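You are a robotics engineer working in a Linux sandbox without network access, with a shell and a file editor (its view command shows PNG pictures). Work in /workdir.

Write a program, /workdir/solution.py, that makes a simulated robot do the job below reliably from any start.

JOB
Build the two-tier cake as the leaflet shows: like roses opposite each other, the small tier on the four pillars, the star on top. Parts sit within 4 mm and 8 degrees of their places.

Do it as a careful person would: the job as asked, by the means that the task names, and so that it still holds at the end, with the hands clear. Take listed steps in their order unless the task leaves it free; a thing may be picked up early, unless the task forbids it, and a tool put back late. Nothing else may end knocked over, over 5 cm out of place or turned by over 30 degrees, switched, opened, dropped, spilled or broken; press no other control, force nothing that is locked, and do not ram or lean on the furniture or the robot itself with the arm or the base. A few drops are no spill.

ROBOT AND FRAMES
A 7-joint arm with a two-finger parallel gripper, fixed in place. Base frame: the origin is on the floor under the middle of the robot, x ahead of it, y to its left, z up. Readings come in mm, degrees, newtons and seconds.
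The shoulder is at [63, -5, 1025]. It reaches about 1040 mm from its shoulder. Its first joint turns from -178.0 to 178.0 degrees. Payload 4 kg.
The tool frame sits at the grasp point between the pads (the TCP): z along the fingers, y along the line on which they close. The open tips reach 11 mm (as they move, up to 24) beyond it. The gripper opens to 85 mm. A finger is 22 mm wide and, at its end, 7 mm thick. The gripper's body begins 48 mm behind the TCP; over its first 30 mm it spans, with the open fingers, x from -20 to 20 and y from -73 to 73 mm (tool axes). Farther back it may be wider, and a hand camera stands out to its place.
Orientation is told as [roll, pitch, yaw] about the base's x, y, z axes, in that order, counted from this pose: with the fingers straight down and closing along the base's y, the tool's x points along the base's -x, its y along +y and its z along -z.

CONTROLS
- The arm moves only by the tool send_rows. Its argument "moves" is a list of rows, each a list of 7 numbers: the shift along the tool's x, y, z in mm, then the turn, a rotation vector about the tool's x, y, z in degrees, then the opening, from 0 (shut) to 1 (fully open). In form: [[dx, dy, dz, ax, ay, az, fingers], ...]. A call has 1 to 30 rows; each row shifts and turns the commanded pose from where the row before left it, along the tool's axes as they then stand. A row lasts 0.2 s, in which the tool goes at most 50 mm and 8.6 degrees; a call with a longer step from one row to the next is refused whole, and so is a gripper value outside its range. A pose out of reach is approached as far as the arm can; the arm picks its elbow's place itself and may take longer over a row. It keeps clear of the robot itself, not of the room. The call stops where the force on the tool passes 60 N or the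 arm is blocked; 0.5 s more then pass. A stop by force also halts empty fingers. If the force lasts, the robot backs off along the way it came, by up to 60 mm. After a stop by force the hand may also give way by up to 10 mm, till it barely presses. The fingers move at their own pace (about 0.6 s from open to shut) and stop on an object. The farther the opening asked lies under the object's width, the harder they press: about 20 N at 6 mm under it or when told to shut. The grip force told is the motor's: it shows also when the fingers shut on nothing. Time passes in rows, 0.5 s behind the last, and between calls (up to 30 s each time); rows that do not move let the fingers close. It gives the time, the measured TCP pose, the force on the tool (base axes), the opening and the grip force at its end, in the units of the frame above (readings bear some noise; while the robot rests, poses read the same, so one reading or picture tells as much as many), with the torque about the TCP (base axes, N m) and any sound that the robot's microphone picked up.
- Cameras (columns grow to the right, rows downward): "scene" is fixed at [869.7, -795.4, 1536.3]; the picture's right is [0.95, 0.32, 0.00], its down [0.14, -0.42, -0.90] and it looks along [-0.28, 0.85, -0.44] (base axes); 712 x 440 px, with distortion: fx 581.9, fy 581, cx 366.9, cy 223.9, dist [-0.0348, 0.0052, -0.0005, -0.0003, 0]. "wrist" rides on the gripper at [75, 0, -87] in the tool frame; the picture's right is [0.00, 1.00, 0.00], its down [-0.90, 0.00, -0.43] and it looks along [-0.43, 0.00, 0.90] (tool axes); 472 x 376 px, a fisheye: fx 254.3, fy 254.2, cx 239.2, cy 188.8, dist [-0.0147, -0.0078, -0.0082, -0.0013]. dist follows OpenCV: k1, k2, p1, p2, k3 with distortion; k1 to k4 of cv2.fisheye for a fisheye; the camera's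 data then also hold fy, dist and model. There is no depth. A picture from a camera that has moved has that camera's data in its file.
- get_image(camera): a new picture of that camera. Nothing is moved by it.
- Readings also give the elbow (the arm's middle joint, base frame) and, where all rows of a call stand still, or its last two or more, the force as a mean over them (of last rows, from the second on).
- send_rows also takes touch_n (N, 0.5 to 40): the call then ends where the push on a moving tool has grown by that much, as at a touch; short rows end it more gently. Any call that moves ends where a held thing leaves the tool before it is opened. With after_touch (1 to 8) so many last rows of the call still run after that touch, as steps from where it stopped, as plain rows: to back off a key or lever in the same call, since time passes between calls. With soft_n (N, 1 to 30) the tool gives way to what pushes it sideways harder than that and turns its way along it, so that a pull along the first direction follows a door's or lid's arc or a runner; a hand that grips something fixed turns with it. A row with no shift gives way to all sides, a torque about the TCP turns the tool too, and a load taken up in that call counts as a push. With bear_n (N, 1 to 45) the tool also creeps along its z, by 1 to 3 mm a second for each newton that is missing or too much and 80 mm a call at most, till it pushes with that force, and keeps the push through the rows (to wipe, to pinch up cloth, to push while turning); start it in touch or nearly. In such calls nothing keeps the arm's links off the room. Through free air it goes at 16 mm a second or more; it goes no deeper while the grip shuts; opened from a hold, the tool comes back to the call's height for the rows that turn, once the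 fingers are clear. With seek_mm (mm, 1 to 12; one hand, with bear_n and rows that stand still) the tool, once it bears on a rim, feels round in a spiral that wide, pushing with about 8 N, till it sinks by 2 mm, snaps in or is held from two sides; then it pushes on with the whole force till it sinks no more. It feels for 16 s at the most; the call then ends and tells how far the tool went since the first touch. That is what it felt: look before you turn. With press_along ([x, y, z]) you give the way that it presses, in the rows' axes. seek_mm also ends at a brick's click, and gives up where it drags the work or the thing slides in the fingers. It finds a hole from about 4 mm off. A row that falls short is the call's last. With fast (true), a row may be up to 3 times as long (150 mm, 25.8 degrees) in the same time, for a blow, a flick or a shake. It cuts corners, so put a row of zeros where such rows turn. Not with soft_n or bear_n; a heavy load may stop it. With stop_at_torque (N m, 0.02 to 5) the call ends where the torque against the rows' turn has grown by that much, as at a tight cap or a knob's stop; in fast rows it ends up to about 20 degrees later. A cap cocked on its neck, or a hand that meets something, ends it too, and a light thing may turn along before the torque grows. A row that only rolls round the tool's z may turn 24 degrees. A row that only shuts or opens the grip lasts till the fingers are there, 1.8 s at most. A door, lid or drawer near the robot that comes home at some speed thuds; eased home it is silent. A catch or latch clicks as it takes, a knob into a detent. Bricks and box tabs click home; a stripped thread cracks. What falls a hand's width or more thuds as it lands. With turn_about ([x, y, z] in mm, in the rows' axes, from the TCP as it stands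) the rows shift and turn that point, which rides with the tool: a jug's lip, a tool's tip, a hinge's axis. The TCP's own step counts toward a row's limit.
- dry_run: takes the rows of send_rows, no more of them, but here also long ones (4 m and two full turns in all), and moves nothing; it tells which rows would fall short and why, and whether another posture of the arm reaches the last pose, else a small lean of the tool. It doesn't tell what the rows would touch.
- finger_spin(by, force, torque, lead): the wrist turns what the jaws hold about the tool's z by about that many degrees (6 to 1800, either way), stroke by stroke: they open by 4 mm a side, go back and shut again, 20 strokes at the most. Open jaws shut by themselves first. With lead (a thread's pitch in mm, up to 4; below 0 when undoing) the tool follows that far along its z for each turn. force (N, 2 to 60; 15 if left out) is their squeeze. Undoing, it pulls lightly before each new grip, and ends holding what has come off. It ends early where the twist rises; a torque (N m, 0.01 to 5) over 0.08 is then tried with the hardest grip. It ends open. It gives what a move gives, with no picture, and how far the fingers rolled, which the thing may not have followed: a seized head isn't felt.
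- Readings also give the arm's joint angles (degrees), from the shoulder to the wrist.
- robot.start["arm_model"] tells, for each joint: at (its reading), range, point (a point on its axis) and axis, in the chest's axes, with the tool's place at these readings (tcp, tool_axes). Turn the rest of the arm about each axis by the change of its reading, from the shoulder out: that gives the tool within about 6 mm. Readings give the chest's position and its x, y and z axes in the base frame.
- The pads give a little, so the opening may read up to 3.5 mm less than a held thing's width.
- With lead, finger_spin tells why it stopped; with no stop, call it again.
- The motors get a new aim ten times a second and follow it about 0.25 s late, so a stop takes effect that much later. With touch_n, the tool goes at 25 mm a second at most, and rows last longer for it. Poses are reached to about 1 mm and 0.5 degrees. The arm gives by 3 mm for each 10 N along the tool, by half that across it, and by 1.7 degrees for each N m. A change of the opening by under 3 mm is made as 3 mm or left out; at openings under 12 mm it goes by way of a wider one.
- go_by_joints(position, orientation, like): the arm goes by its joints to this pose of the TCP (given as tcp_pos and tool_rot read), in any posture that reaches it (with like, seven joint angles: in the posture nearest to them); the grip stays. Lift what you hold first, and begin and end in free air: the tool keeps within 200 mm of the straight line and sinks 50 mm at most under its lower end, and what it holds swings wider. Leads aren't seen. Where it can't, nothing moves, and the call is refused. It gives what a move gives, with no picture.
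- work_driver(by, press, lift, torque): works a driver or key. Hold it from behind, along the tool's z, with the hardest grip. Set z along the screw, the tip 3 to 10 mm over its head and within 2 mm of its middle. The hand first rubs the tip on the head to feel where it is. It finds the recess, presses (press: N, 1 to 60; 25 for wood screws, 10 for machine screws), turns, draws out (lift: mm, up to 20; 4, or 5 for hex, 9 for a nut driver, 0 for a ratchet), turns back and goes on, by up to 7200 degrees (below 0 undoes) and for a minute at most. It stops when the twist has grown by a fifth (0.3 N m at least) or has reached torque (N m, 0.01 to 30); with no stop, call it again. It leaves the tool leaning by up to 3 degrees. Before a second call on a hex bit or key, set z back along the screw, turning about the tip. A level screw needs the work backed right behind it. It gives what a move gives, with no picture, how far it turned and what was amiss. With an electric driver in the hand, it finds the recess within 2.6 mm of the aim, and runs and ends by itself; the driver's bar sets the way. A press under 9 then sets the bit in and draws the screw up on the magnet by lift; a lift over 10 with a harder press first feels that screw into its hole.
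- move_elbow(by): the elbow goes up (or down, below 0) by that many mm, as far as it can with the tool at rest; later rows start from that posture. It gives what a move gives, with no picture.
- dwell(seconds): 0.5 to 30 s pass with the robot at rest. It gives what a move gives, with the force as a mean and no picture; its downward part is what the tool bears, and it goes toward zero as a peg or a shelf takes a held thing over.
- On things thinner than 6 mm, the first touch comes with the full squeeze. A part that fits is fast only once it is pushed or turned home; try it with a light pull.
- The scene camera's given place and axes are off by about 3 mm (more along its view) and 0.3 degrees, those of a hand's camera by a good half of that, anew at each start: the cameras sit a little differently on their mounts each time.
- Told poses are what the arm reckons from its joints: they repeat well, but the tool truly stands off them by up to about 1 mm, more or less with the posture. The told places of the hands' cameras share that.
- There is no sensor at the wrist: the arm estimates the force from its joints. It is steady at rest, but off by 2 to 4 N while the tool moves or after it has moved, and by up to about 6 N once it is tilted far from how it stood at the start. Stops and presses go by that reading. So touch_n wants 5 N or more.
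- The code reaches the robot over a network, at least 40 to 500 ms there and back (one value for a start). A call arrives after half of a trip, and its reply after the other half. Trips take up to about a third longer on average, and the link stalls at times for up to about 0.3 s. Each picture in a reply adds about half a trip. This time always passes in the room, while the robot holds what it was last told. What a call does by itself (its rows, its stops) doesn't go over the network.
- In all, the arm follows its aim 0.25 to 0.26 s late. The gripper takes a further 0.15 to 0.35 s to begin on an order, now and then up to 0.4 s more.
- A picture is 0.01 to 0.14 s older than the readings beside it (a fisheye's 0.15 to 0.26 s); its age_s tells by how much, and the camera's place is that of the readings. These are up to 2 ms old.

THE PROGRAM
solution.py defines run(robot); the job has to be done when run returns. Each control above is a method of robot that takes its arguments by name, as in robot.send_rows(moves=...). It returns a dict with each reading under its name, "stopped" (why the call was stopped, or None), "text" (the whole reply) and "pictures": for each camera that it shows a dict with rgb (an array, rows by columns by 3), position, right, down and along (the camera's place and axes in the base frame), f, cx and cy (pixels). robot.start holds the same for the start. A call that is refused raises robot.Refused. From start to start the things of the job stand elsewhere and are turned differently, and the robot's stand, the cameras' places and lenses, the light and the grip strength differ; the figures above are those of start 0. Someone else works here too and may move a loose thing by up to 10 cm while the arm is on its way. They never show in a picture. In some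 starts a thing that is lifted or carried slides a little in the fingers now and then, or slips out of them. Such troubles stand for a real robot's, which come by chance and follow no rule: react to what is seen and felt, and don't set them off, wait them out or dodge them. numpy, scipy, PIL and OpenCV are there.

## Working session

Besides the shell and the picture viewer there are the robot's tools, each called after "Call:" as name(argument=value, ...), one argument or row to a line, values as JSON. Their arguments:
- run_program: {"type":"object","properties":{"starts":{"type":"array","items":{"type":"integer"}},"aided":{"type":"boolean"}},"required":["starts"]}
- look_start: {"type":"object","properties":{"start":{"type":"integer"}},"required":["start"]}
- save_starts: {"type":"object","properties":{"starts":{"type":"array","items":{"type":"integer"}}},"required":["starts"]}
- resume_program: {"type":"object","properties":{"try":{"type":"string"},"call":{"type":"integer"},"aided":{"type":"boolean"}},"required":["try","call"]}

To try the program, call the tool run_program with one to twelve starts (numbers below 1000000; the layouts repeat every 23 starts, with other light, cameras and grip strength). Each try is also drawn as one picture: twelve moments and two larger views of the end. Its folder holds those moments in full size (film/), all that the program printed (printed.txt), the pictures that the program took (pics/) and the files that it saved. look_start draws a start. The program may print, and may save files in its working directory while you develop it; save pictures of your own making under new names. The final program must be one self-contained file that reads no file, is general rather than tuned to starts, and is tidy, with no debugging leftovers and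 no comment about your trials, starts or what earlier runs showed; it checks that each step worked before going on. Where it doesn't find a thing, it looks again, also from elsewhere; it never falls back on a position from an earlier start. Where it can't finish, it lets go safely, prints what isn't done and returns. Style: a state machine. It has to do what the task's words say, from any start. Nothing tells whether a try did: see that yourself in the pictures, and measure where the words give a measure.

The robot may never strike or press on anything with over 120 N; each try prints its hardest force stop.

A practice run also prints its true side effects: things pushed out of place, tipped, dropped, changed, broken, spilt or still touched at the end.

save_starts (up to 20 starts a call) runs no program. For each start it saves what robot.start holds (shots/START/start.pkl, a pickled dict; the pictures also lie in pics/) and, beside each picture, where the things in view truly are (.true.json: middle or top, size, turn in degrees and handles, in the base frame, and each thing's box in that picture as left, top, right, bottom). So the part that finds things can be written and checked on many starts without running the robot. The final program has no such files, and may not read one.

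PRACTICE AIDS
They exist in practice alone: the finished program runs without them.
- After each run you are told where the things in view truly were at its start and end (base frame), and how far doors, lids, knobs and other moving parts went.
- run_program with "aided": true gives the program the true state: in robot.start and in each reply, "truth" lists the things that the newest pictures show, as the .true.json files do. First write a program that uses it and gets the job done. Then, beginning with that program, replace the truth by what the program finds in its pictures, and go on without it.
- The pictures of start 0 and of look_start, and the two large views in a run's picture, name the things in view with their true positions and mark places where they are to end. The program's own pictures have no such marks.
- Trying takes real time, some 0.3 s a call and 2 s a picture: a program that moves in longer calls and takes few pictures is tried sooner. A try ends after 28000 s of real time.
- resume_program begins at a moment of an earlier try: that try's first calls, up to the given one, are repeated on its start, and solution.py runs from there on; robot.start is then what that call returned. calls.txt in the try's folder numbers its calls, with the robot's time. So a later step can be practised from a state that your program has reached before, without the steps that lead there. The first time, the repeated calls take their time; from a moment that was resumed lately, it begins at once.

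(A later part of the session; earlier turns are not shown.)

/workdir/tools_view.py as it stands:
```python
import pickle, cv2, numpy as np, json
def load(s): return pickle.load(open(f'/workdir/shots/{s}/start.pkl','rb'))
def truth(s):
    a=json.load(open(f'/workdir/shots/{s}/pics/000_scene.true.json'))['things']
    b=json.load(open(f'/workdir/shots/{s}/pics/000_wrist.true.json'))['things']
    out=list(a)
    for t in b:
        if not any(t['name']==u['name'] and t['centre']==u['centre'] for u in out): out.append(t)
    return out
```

View /workdir/v/m0.png

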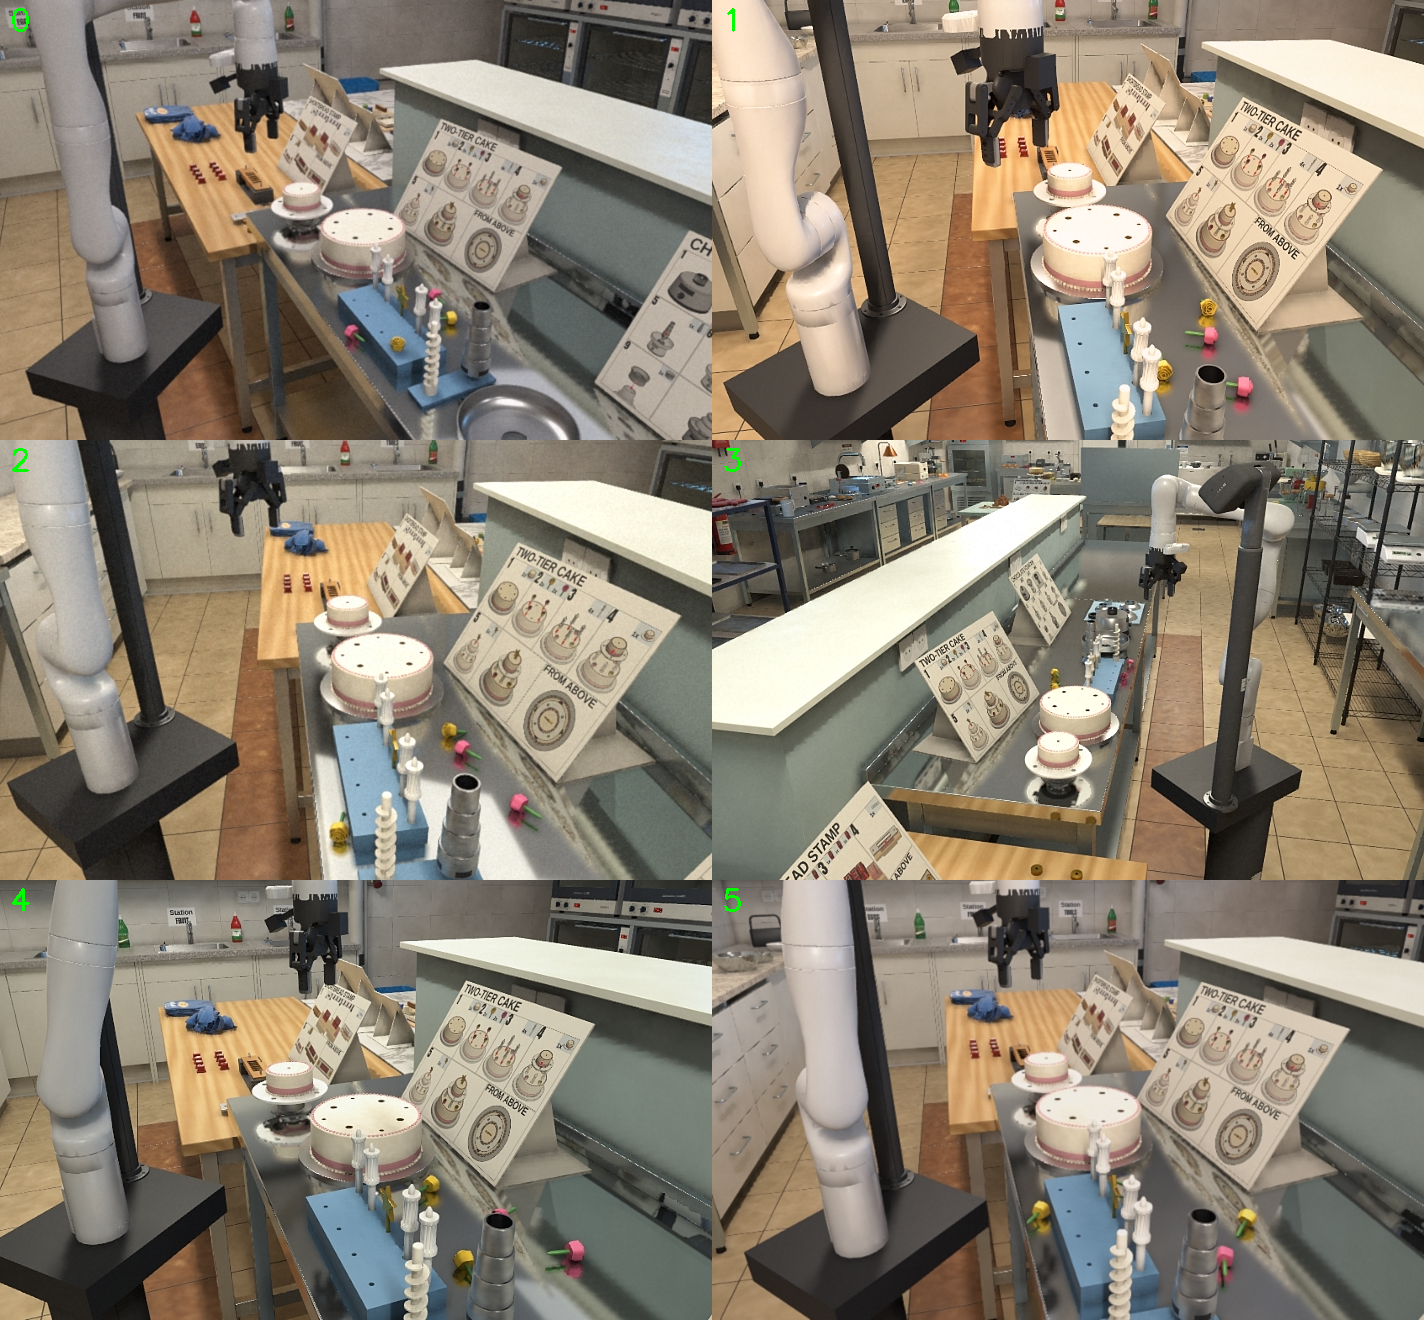

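View /workdir/v/m1.png

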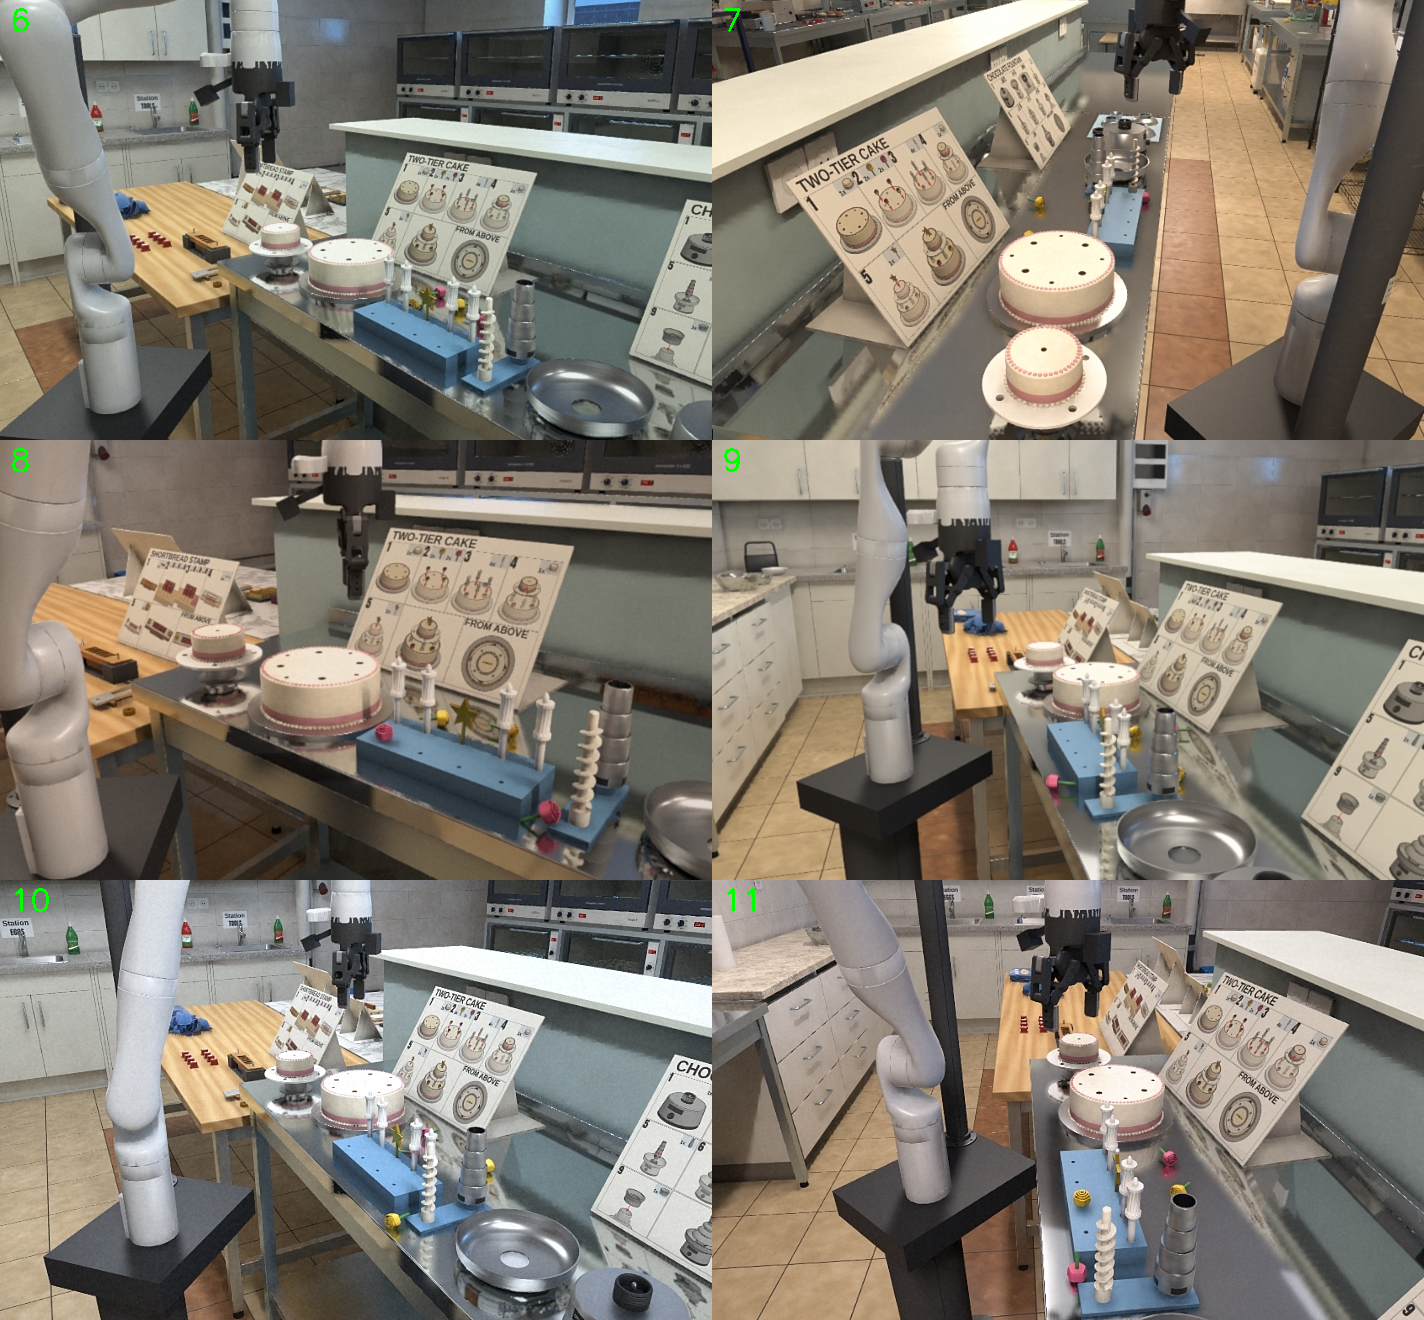

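```bash
cd /workdir; python3 -c "
import matplotlib; print(matplotlib.__version__)"; python3 -c "
from tools_view import *
U=np.array([1,-1])/2**.5; V=np.array([1,1])/2**.5
S=1.4
im=np.full((900,1500,3),255,np.uint8)
def P(u,v): return (int((u+700)*S),int(560-v*S))
for s in range(23):
    T=truth(s)
    st=[t for t in T if 'star' in t['name']][0]; o=np.array(st['centre'][:2])
    print(s,'star uv',round(o@U),round(o@V),end=' | ')
    for t in T:
        p=np.array(t['centre'][:2])-o; u,v=p@U,p@V
        n=t['name']
        if 'rose' in n:
            col=(180,80,255) if 'pink' in n else (0,190,220)
            a=np.radians(t['yaw']+45)
            cv2.circle(im,P(u,v),5,col,-1)
            cv2.putText(im,str(s),P(u+5,v),0,.4,(0,0,0))
            cv2.line(im,P(u-24*np.cos(a),v-24*np.sin(a)),P(u+24*np.cos(a),v+24*np.sin(a)),col,1)
        else:
            cv2.circle(im,P(u,v),int(t['size'][0]/2*S),(100,100,100),1)
            if 'large' in n or 'leaf' in n or 'small' in n: print(n[:5],round(u),round(v),t['yaw']+45,end=' | ')
            if s==18: print(n,round(u),round(v),t['size'],t['foot_top_z'])
            if s==4 and 'leaf' in n: print(t)
    print()
    cv2.circle(im,P(-o@U,-o@V),4,(255,0,0),-1)
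for u in range(-700,400,100): cv2.putText(im,str(u),P(u,-220),0,.5,(0,0,0)); cv2.line(im,P(u,-220),P(u,380),(230,230,230))
for v in range(-200,400,100): cv2.putText(im,str(v),P(-690,v),0,.5,(0,0,0)); cv2.line(im,P(-700,v),P(370,v),(230,230,230))
cv2.imwrite('v/a.png',im)
"
```

```text
0 star uv 366 536 | large -298 63 4.0 | small -541 1 0.0 | 
1 star uv 216 486 | large -286 15 180.0 | small -540 1 0.0 | 
2 star uv 267 535 | large -285 37 -5.0 | small -542 1 0.0 | 
3 star uv 267 486 | large -293 6 -4.0 | small -542 1 0.0 | 
4 star uv 416 436 | large -279 77 -2.0 | small -540 1 0.0 | cake  -287 332 -3.0 | {'name': 'cake leaflet', 'centre': [634.0, 452.0, 983.0], 'size': [420.0, 193.0, 265.0], 'yaw': -48.0, 'tilt': 0, 'foot_top_z': [850.0, 1115.0], 'box': [401, 100, 596, 310]}

5 star uv 266 436 | large -290 37 6.0 | small -540 1 0.0 | 
6 star uv 366 536 | large -310 54 4.0 | small -541 1 0.0 | 
7 star uv 366 436 | large -291 42 7.0 | small -542 1 0.0 | 
8 star uv 416 436 | large -282 13 -90.0 | small -540 1 0.0 | cake  -218 325 -4.0 | 
9 star uv 317 436 | large -293 73 -6.0 | small -542 1 0.0 | 
10 star uv 216 486 | large -296 79 1.0 | small -540 1 0.0 | cake  -239 327 -1.0 | 
11 star uv 267 385 | large -305 56 2.0 | small -542 1 0.0 | 
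12 star uv 366 536 | large -304 78 1.0 | small -541 1 0.0 | 
13 star uv 316 486 | large -278 18 187.0 | small -541 1 0.0 | 
14 star uv 316 436 | large -310 41 -3.0 | small -541 1 0.0 | cake  -313 308 1.0 | 
15 star uv 317 436 | large -295 60 -77.0 | small -542 1 0.0 | 
16 star uv 366 485 | large -285 66 3.0 | small -541 2 0.0 | 
17 star uv 266 536 | large -308 45 -5.0 | small -541 1 0.0 | 
18 star uv 366 485 | large -304 55 1.0 | large cake tier -304 55 [250.0, 250.0, 82.0] [850.0, 932.0]
small -541 2 0.0 | small cake tier -541 2 [164.0, 164.0, 52.0] [895.0, 947.0]
cake pillar -113 1 [22.0, 22.0, 130.0] [855.0, 985.0]
cake pillar -62 2 [22.0, 22.0, 130.0] [855.0, 985.0]
cake pillar 59 4 [22.0, 22.0, 130.0] [855.0, 985.0]
cake pillar 111 2 [22.0, 22.0, 130.0] [855.0, 985.0]
star topper 0 0 [49.0, 6.0, 98.0] [854.0, 954.0]
fountain auger 184 -48 [24.0, 24.0, 140.0] [858.0, 998.0]
fountain column 184 42 [50.0, 50.0, 144.0] [858.0, 1002.0]
fountain basin 332 12 [182.0, 182.0, 36.0] [850.0, 886.0]

19 star uv 316 385 | large -311 57 183.0 | small -541 2 0.0 | 
20 star uv 266 436 | large -311 68 3.0 | small -540 1 0.0 | 
21 star uv 366 536 | large -298 78 -3.0 | small -541 1 0.0 | 
22 star uv 366 536 | large -292 46 -13.0 | small -541 1 0.0 | Traceback (most recent call last):
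  File "<string>", line 2, in <module>
    import matplotlib; print(matplotlib.__version__)
    ^^^^^^^^^^^^^^^^^
ModuleNotFoundError: No module named 'matplotlib'
```

View /workdir/v/a.png

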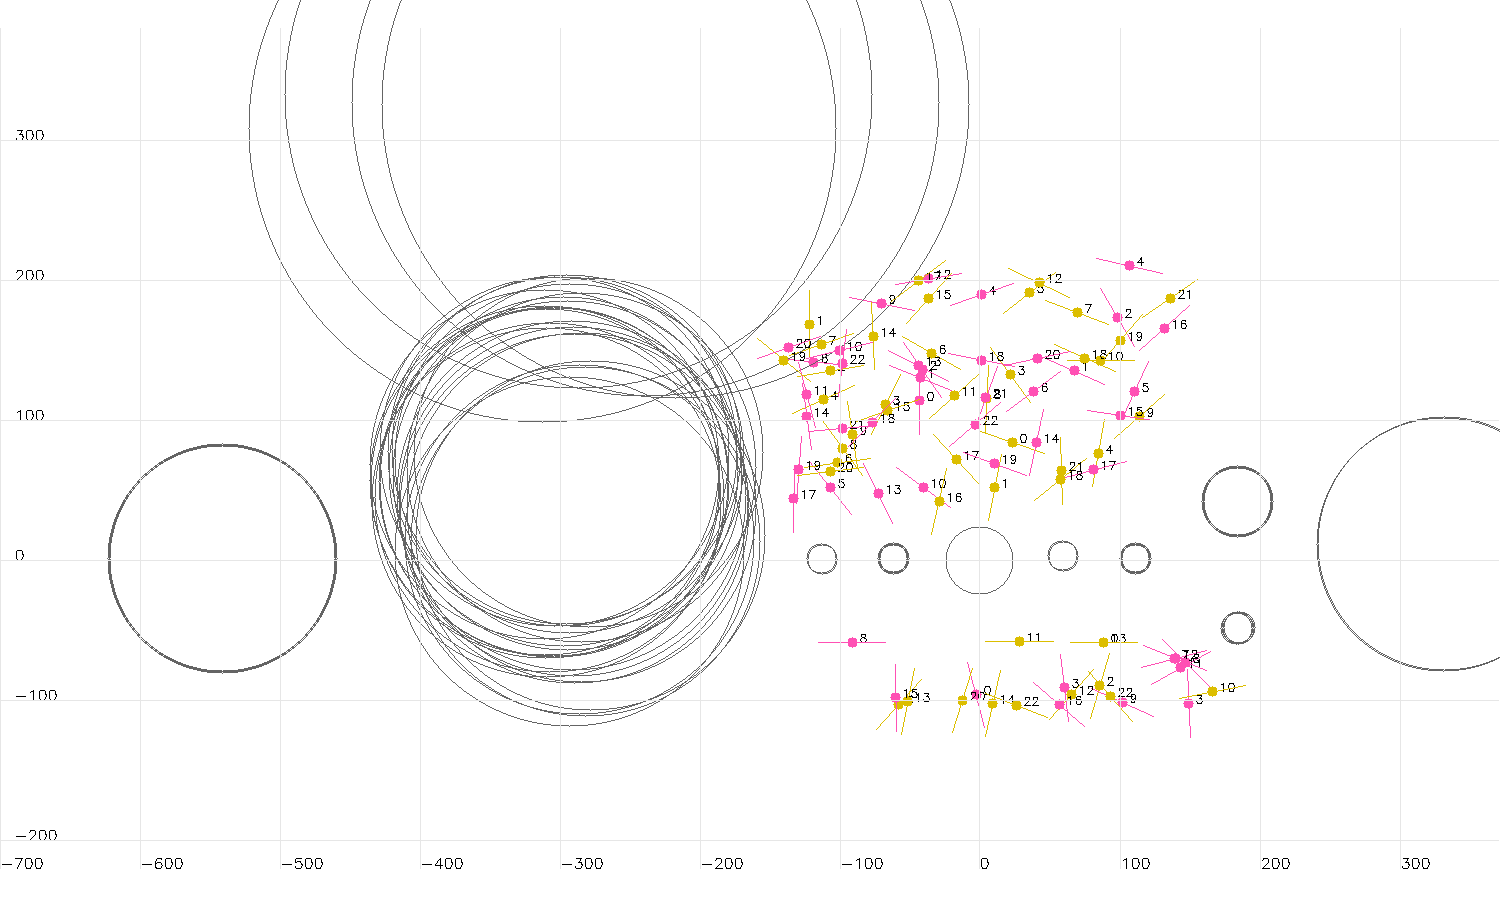

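```bash
cd /workdir; cat > explib.py <<'E'
import numpy as np, cv2, pickle, time
from scipy.spatial.transform import Rotation as Rot
R0=np.diag([-1.,1.,-1.])
UP=np.array([0,0,1.])
U=np.array([1,-1,0])/2**.5; V=np.array([1,1,0])/2**.5
def unit(v): v=np.asarray(v,float); return v/np.linalg.norm(v)
def rpy2R(r): return Rot.from_euler('xyz',r,degrees=True).as_matrix()@R0
def R2rpy(R): return Rot.from_matrix(R@R0).as_euler('xyz',degrees=True)
def frame(z,x):
    z=unit(z); x=unit(np.asarray(x,float)-z*(z@x)); return np.column_stack([x,np.cross(z,x),z])
CAMP=np.array([75,0,-87.]); CAMZ=unit([-.43,0,.9])
class Arm:
    def __init__(s,robot):
        s.r=robot; s.take(robot.start); s.g=min(1.0,s.last['grip_width']/85); s.n=0; s.log=[]
    def take(s,o):
        s.last=o; s.p=np.array(o['tcp_pos'],float); s.R=rpy2R(o['tool_rot']); return o
    def rows(s,p0,Ra,p,R,g,step=45,turn=8):
        rv=Rot.from_matrix(Ra.T@R).as_rotvec(degrees=True)
        n=int(max(1,np.ceil(np.linalg.norm(p-p0)/step),np.ceil(np.linalg.norm(rv)/turn)))
        out=[]
        for i in range(n):
            Ri=Ra@Rot.from_rotvec(rv*i/n,degrees=True).as_matrix()
            out.append([*map(float,Ri.T@(p-p0)/n),*map(float,rv/n),float(g)])
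        return out
    def move(s,p=None,R=None,g=None,step=45,turn=8,**k):
        p=s.p if p is None else np.array(p,float); R=s.R if R is None else R
        if g is not None: s.g=g
        rows=s.rows(s.p,s.R,p,R,s.g,step,turn)
        for i in range(0,len(rows),30):
            o=s.take(s.r.send_rows(moves=rows[i:i+30],**k))
            if o['stopped']: break
        print('move err',np.round(s.p-p,1),round(Rot.from_matrix(s.R.T@R).magnitude()*57.3,2),'F',o['ft_force'],'w',o['grip_width'],o['grip_force'],'j',o['joint angles'],o['stopped'],'t',o['time_s'],list(o.get('pictures',{})))
        return o
    def grip(s,g):
        s.g=g
        o=s.take(s.r.send_rows(moves=[[0,0,0,0,0,0,g]])); print('grip',o['grip_width'],o['grip_force'],o['ft_force'],o['ft_torque']); return o
    def look(s,cam='wrist'):
        o=s.r.get_image(camera=cam); s.log.append((cam,o,s.p.copy(),s.R.copy())); return o
    def view(s,target,along,dist,xhint):
        along=unit(along)
        Rc=frame(along,xhint); R=Rc@frame(CAMZ,[1,0,0]).T
        return np.array(target)-along*dist-R@CAMP,R
    def save(s,name='log.pkl'): pickle.dump(s.log,open(name,'wb'))
E
cat explib.py > solution.py; cat >> solution.py <<'E'
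def run(robot):
    a=Arm(robot)
    star=np.array([496,191,850.]); big=np.array([304,404,932.]); small=np.array([115,574,947.])
    def go(t,al,d,x):
        p,R=a.view(t,al,d,x); print('goal',p.round(),R2rpy(R).round()); a.move(p,R); return a.look()
    o=go(big,-UP,260,-V); print({k:v for k,v in o.items() if k not in('pictures','truth')})
    a.look('scene')
    go(small,-UP,230,-V)
    go(small,-UP+V*.8,230,-V)
    go(star+UP*50,-UP,300,-V)
    go(star+UP*60-U*80,-UP*.8+V,220,-V)
    go(star+UP*60,-UP*.8+V,200,-V)
    a.look('scene')
    L=star-U*260+V*300+UP*130
    a.move(a.p+UP*100)
    go(L,V*.8-UP*.6,260,UP)
    go(L+U*120-UP*50-V*30,V*.8-UP*.6,180,UP)
    a.look('scene')
    a.save()
E
```

```text
(no output)
```

Call:
run_program(
  starts=[1],
  aided=true,
)

```text
start 1: the program ran to its end; ended at 22 s after 20 calls; force stops 0; side effects: none; picture: runs/004_start1/film.png
truly, at the start (base frame, mm): large cake tier middle [304.0, 404.0, 891.0], turned 135.0 degrees; small cake tier middle [115.0, 574.0, 921.0], turned -45.0 degrees; cake pillar middle [417.0, 272.0, 920.0], turned -45.0 degrees; pink sugar rose middle [639.0, 239.0, 863.0], turned 112.0 degrees; cake pillar middle [454.0, 235.0, 920.0], turned -45.0 degrees; pink sugar rose middle [558.0, 313.0, 863.0], turned 113.0 degrees; cake pillar middle [540.0, 151.0, 920.0], turned -45.0 degrees; yellow sugar rose middle [540.0, 220.0, 863.0], turned 34.0 degrees; cake pillar middle [576.0, 113.0, 920.0], turned -45.0 degrees; yellow sugar rose middle [529.0, 396.0, 859.0], turned 45.0 degrees; star topper middle [496.0, 191.0, 904.0], turned -45.0 degrees; fountain auger middle [592.0, 26.0, 928.0], turned -45.0 degrees; fountain column middle [655.0, 90.0, 930.0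], turned -45.0 degrees
truly, at the end (base frame, mm): large cake tier middle [304.0, 404.0, 891.0], turned 135.0 degrees; small cake tier middle [115.0, 574.0, 921.0], turned -45.0 degrees; cake pillar middle [417.0, 272.0, 920.0], turned -45.0 degrees; pink sugar rose middle [639.0, 239.0, 863.0], turned 112.0 degrees; cake pillar middle [454.0, 235.0, 920.0], turned -45.0 degrees; pink sugar rose middle [558.0, 313.0, 863.0], turned 113.0 degrees; cake pillar middle [540.0, 151.0, 920.0], turned -45.0 degrees; yellow sugar rose middle [540.0, 220.0, 863.0], turned 34.0 degrees; cake pillar middle [576.0, 113.0, 920.0], turned -45.0 degrees; yellow sugar rose middle [529.0, 396.0, 859.0], turned 45.0 degrees; star topper middle [496.0, 191.0, 904.0], turned -45.0 degrees; cake leaflet middle [532.0, 594.0, 983.0], turned -43.0 degrees; fountain column middle [655.0, 90.0, 930.0], turned -45.0 degrees
goal [ 325.  425. 1081.] [ 0. 26. 45.]
move err [  1.9 -34.9  11.1] 7.15 F [1.3, -0.7, 4.5] w 85.1 0.1 j [47.6, 41.5, -14.3, 42.6, 2.8, 117.9, 159.3] None t 2.3 []
{'stopped': None, 'text': 'taken', 'taken': ''}
goal [ 136.  595. 1066.] [ 0. 26. 45.]
move err [ 171.  -183.3   25.6] 6.82 F [0.8, 0.5, 3.6] w 85.1 0.0 j [53.7, 41.3, -4.9, 41.8, -3.4, 117.4, 160.5] None t 3.8 []
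goal [  79.  538. 1059.] [  0. -13.  45.]
move err [-0.3  0.6 -0.1] 0.16 F [-0.5, 0.9, 3.2] w 85.1 0.0 j [89.1, 25.5, -7.1, 72.8, 13.5, 73.8, 126.9] None t 6.0 []
goal [ 517.  212. 1089.] [ 0. 26. 45.]
move err [-59.3  42.2  -4.5] 5.65 F [-1.6, -0.4, 2.2] w 85.1 0.0 j [19.8, 43.5, -42.1, 46.5, 26.4, 117.2, 175.3] None t 9.3 []
goal [ 392.  201. 1002.] [  0. -26.  45.]
move err [-0.9  0.7  0.7] 0.39 F [0.5, 1.7, 2.6] w 85.1 0.0 j [-53.3, 23.4, -97.8, 121.2, 33.8, 39.4, 162.7] None t 11.6 []
goal [460. 155. 989.] [  0. -26.  45.]
move err [ 0.7  0.4 -0.1] 0.34 F [-1.5, 1.1, 1.5] w 85.1 0.2 j [-49.2, 38.3, -93.4, 115.2, 48.8, 47.9, 161.4] None t 13.0 []
move err [-1.3  0.3  0.4] 0.1 F [1.6, -0.7, 0.3] w 85.1 0.0 j [-51.0, 40.1, -108.7, 101.9, 45.0, 68.0, 163.1] None t 14.7 []
goal [ 427.  490. 1045.] [   0.   79. -135.]
move err [ 0.9 -1.1  0. ] 0.15 F [-0.5, -0.2, -0.3] w 85.1 0.0 j [76.4, 28.4, 21.0, 130.7, 167.3, 54.6, 175.0] None t 20.1 []
goal [536. 429. 947.] [   0.   79. -135.]
move err [-56.8  33.   52.7] 0.59 F [-3.4, 1.5, -0.8] w 85.1 0.0 j [57.9, 36.2, 9.8, 130.8, 175.3, 65.2, 175.3] None t 21.5 []
```

```bash
cd /workdir; ls runs/004_start1 runs/004_start1/pics; cat runs/004_start1/calls.txt | cut -c1-200 | head -8; cat > mont.py <<'E'
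import sys,cv2,numpy as np
def mont(files,out,cols=3,scale=1.0):
    ims=[]
    for f in files:
        im=cv2.imread(f); im=cv2.resize(im,None,fx=scale,fy=scale,interpolation=cv2.INTER_CUBIC)
        cv2.putText(im,f.split('/')[-1][:-4],(5,18),0,.55,(0,255,0),2); ims.append(im)
    h=max(i.shape[0] for i in ims); w=max(i.shape[1] for i in ims)
    ims=[cv2.copyMakeBorder(i,0,h-i.shape[0],0,w-i.shape[1],0) for i in ims]
    while len(ims)%cols: ims.append(np.zeros_like(ims[0]))
    cv2.imwrite(out,np.vstack([np.hstack(ims[i:i+cols]) for i in range(0,len(ims),cols)]))
if __name__=='__main__': mont(sys.argv[4:],sys.argv[1],int(sys.argv[2]),float(sys.argv[3]))
E
f=(runs/004_start1/pics/*wrist.png); python3 mont.py v/a.png 2 1.7 ${f[@]:0:4}; python3 mont.py v/b.png 2 1.7 ${f[@]:4:4};  python3 mont.py v/c.png 2 1 runs/004_start1/pics/*scene.png
```

```text
runs/004_start1:
calls.txt
film
film.png
log.pkl
pics
printed.txt
solution.py

runs/004_start1/pics:
000_scene.json
000_scene.png
000_wrist.json
000_wrist.png
002_wrist.json
002_wrist.png
003_scene.json
003_scene.png
005_wrist.json
005_wrist.png
007_wrist.json
007_wrist.png
010_wrist.json
010_wrist.png
012_wrist.json
012_wrist.png
014_wrist.json
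014_wrist.png
015_scene.json
015_scene.png
019_wrist.json
019_wrist.png
021_wrist.json
021_wrist.png
022_scene.json
022_scene.png
1 2.3 s send_rows
2 2.5 s get_image
3 2.7 s get_image
4 3.8 s send_rows
5 4.0 s get_image
6 6.0 s send_rows
7 6.2 s get_image
8 9.3 s send_rows
```

View /workdir/v/a.png

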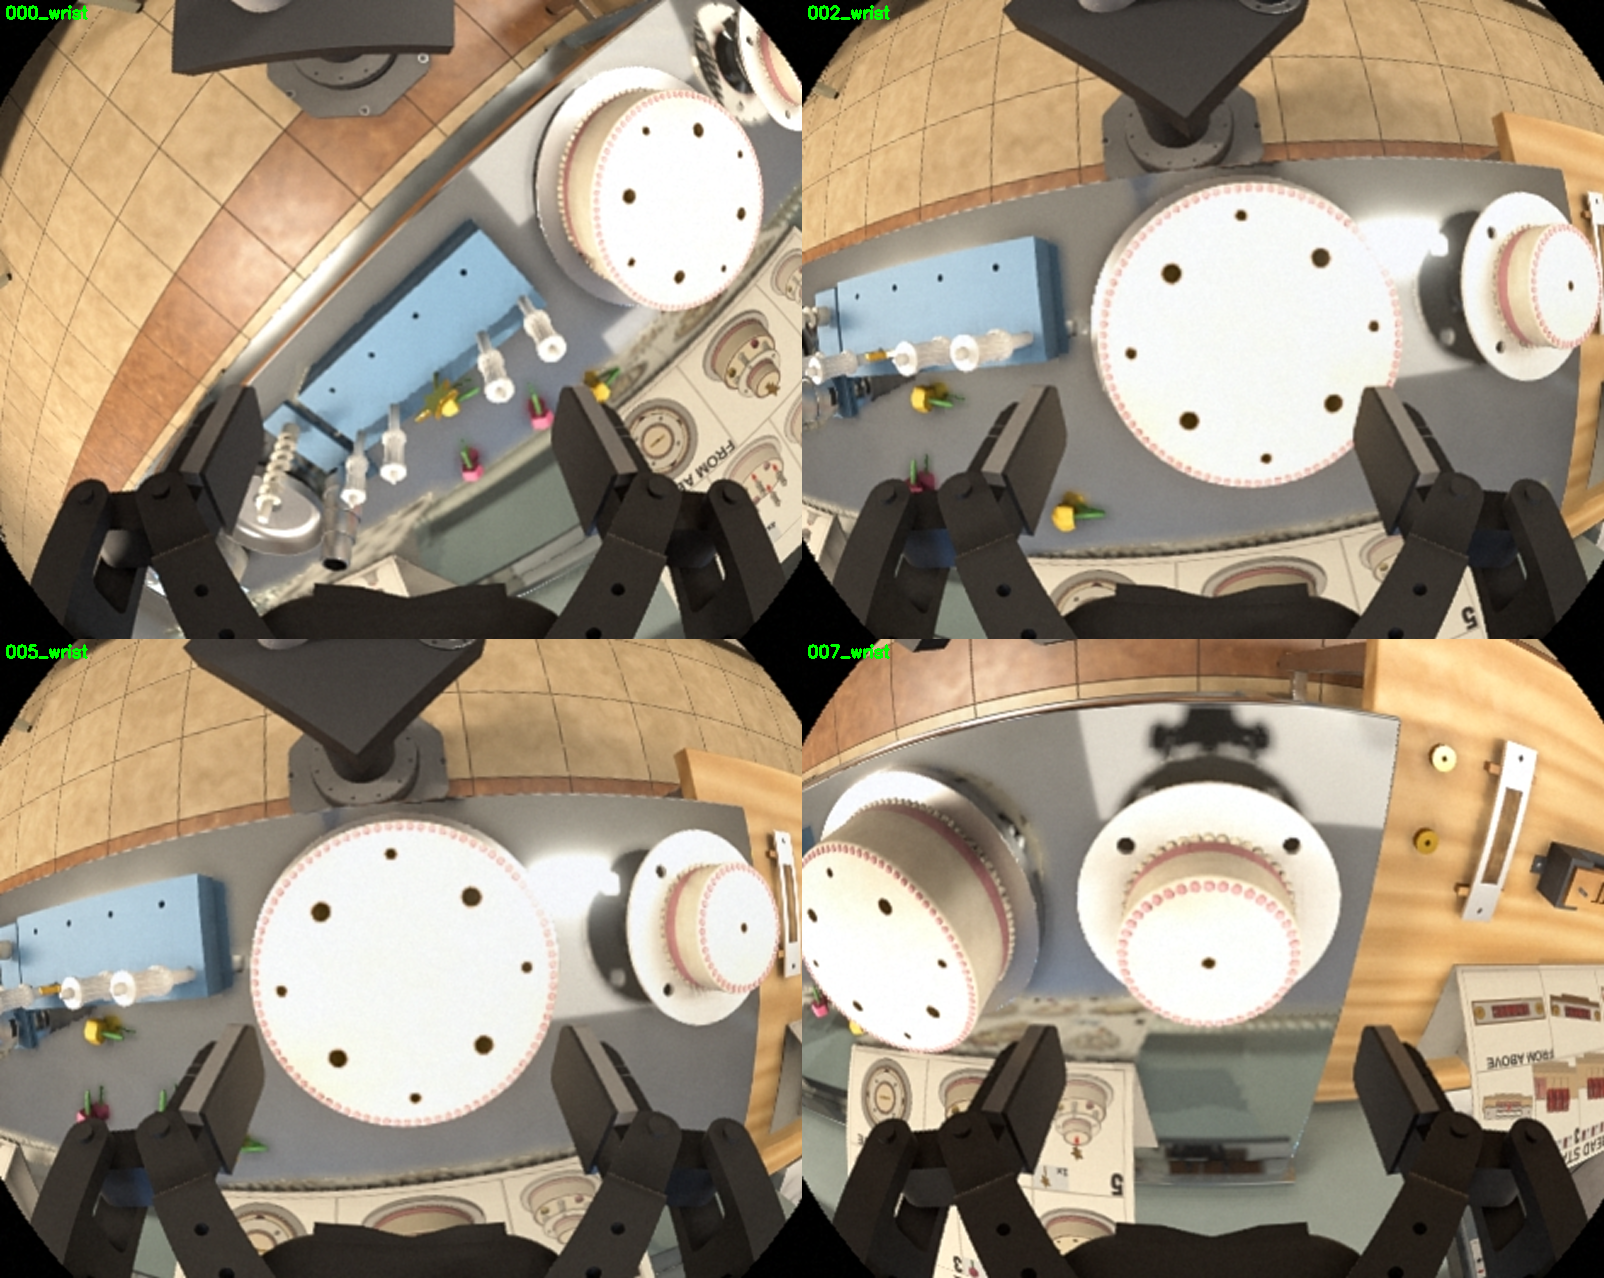

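View /workdir/v/b.png

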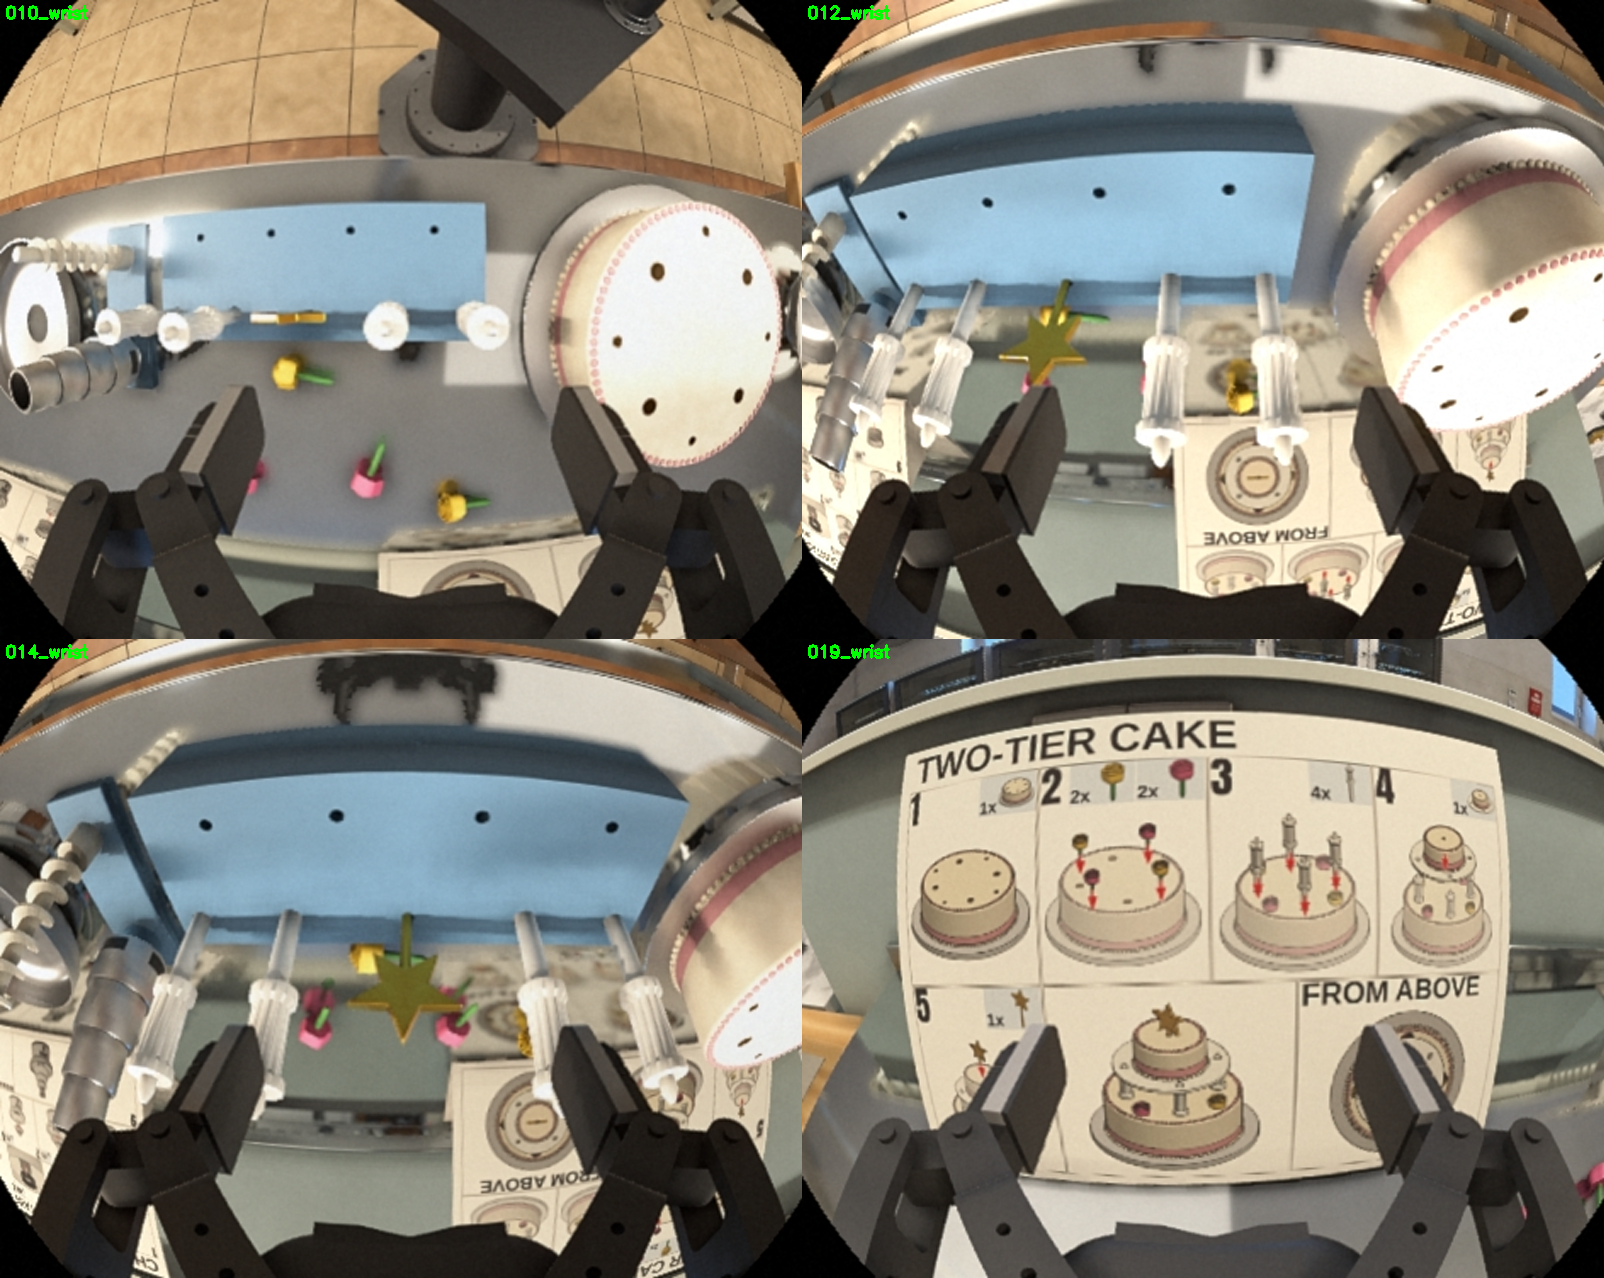

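View /workdir/v/c.png

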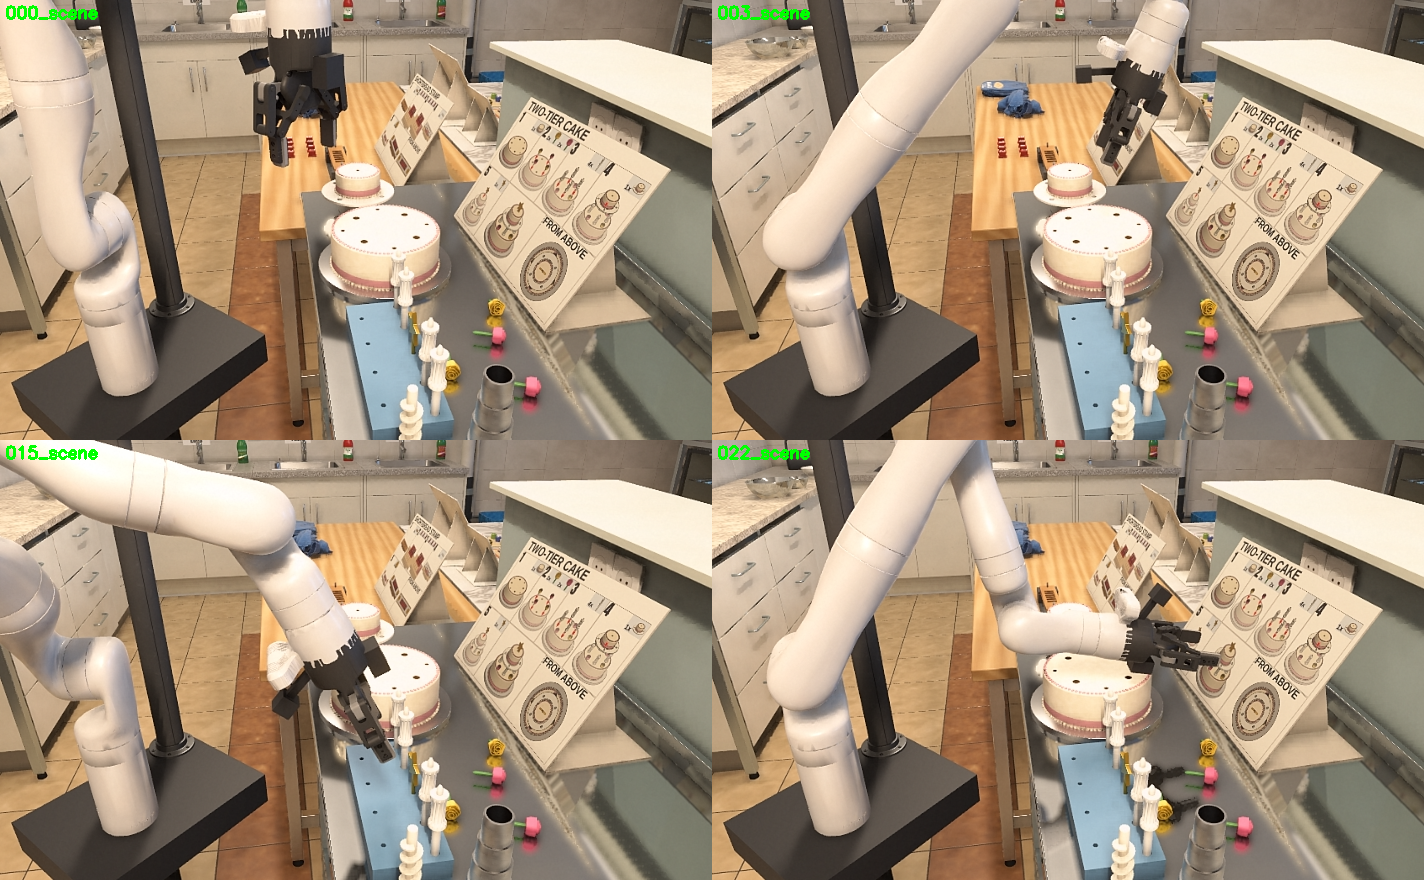

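```bash
cd /workdir; python3 -c "
import cv2,numpy as np
a=cv2.imread('runs/004_start1/pics/019_wrist.png'); b=cv2.imread('runs/004_start1/pics/021_wrist.png')
A=cv2.resize(a[60:320,50:310],None,fx=3.2,fy=3.2,interpolation=cv2.INTER_LANCZOS4)
B=cv2.resize(b[70:330,150:410],None,fx=3.2,fy=3.2,interpolation=cv2.INTER_LANCZOS4)
cv2.imwrite('v/a.png',np.hstack([A,B]))
"
```

```text
(no output)
```

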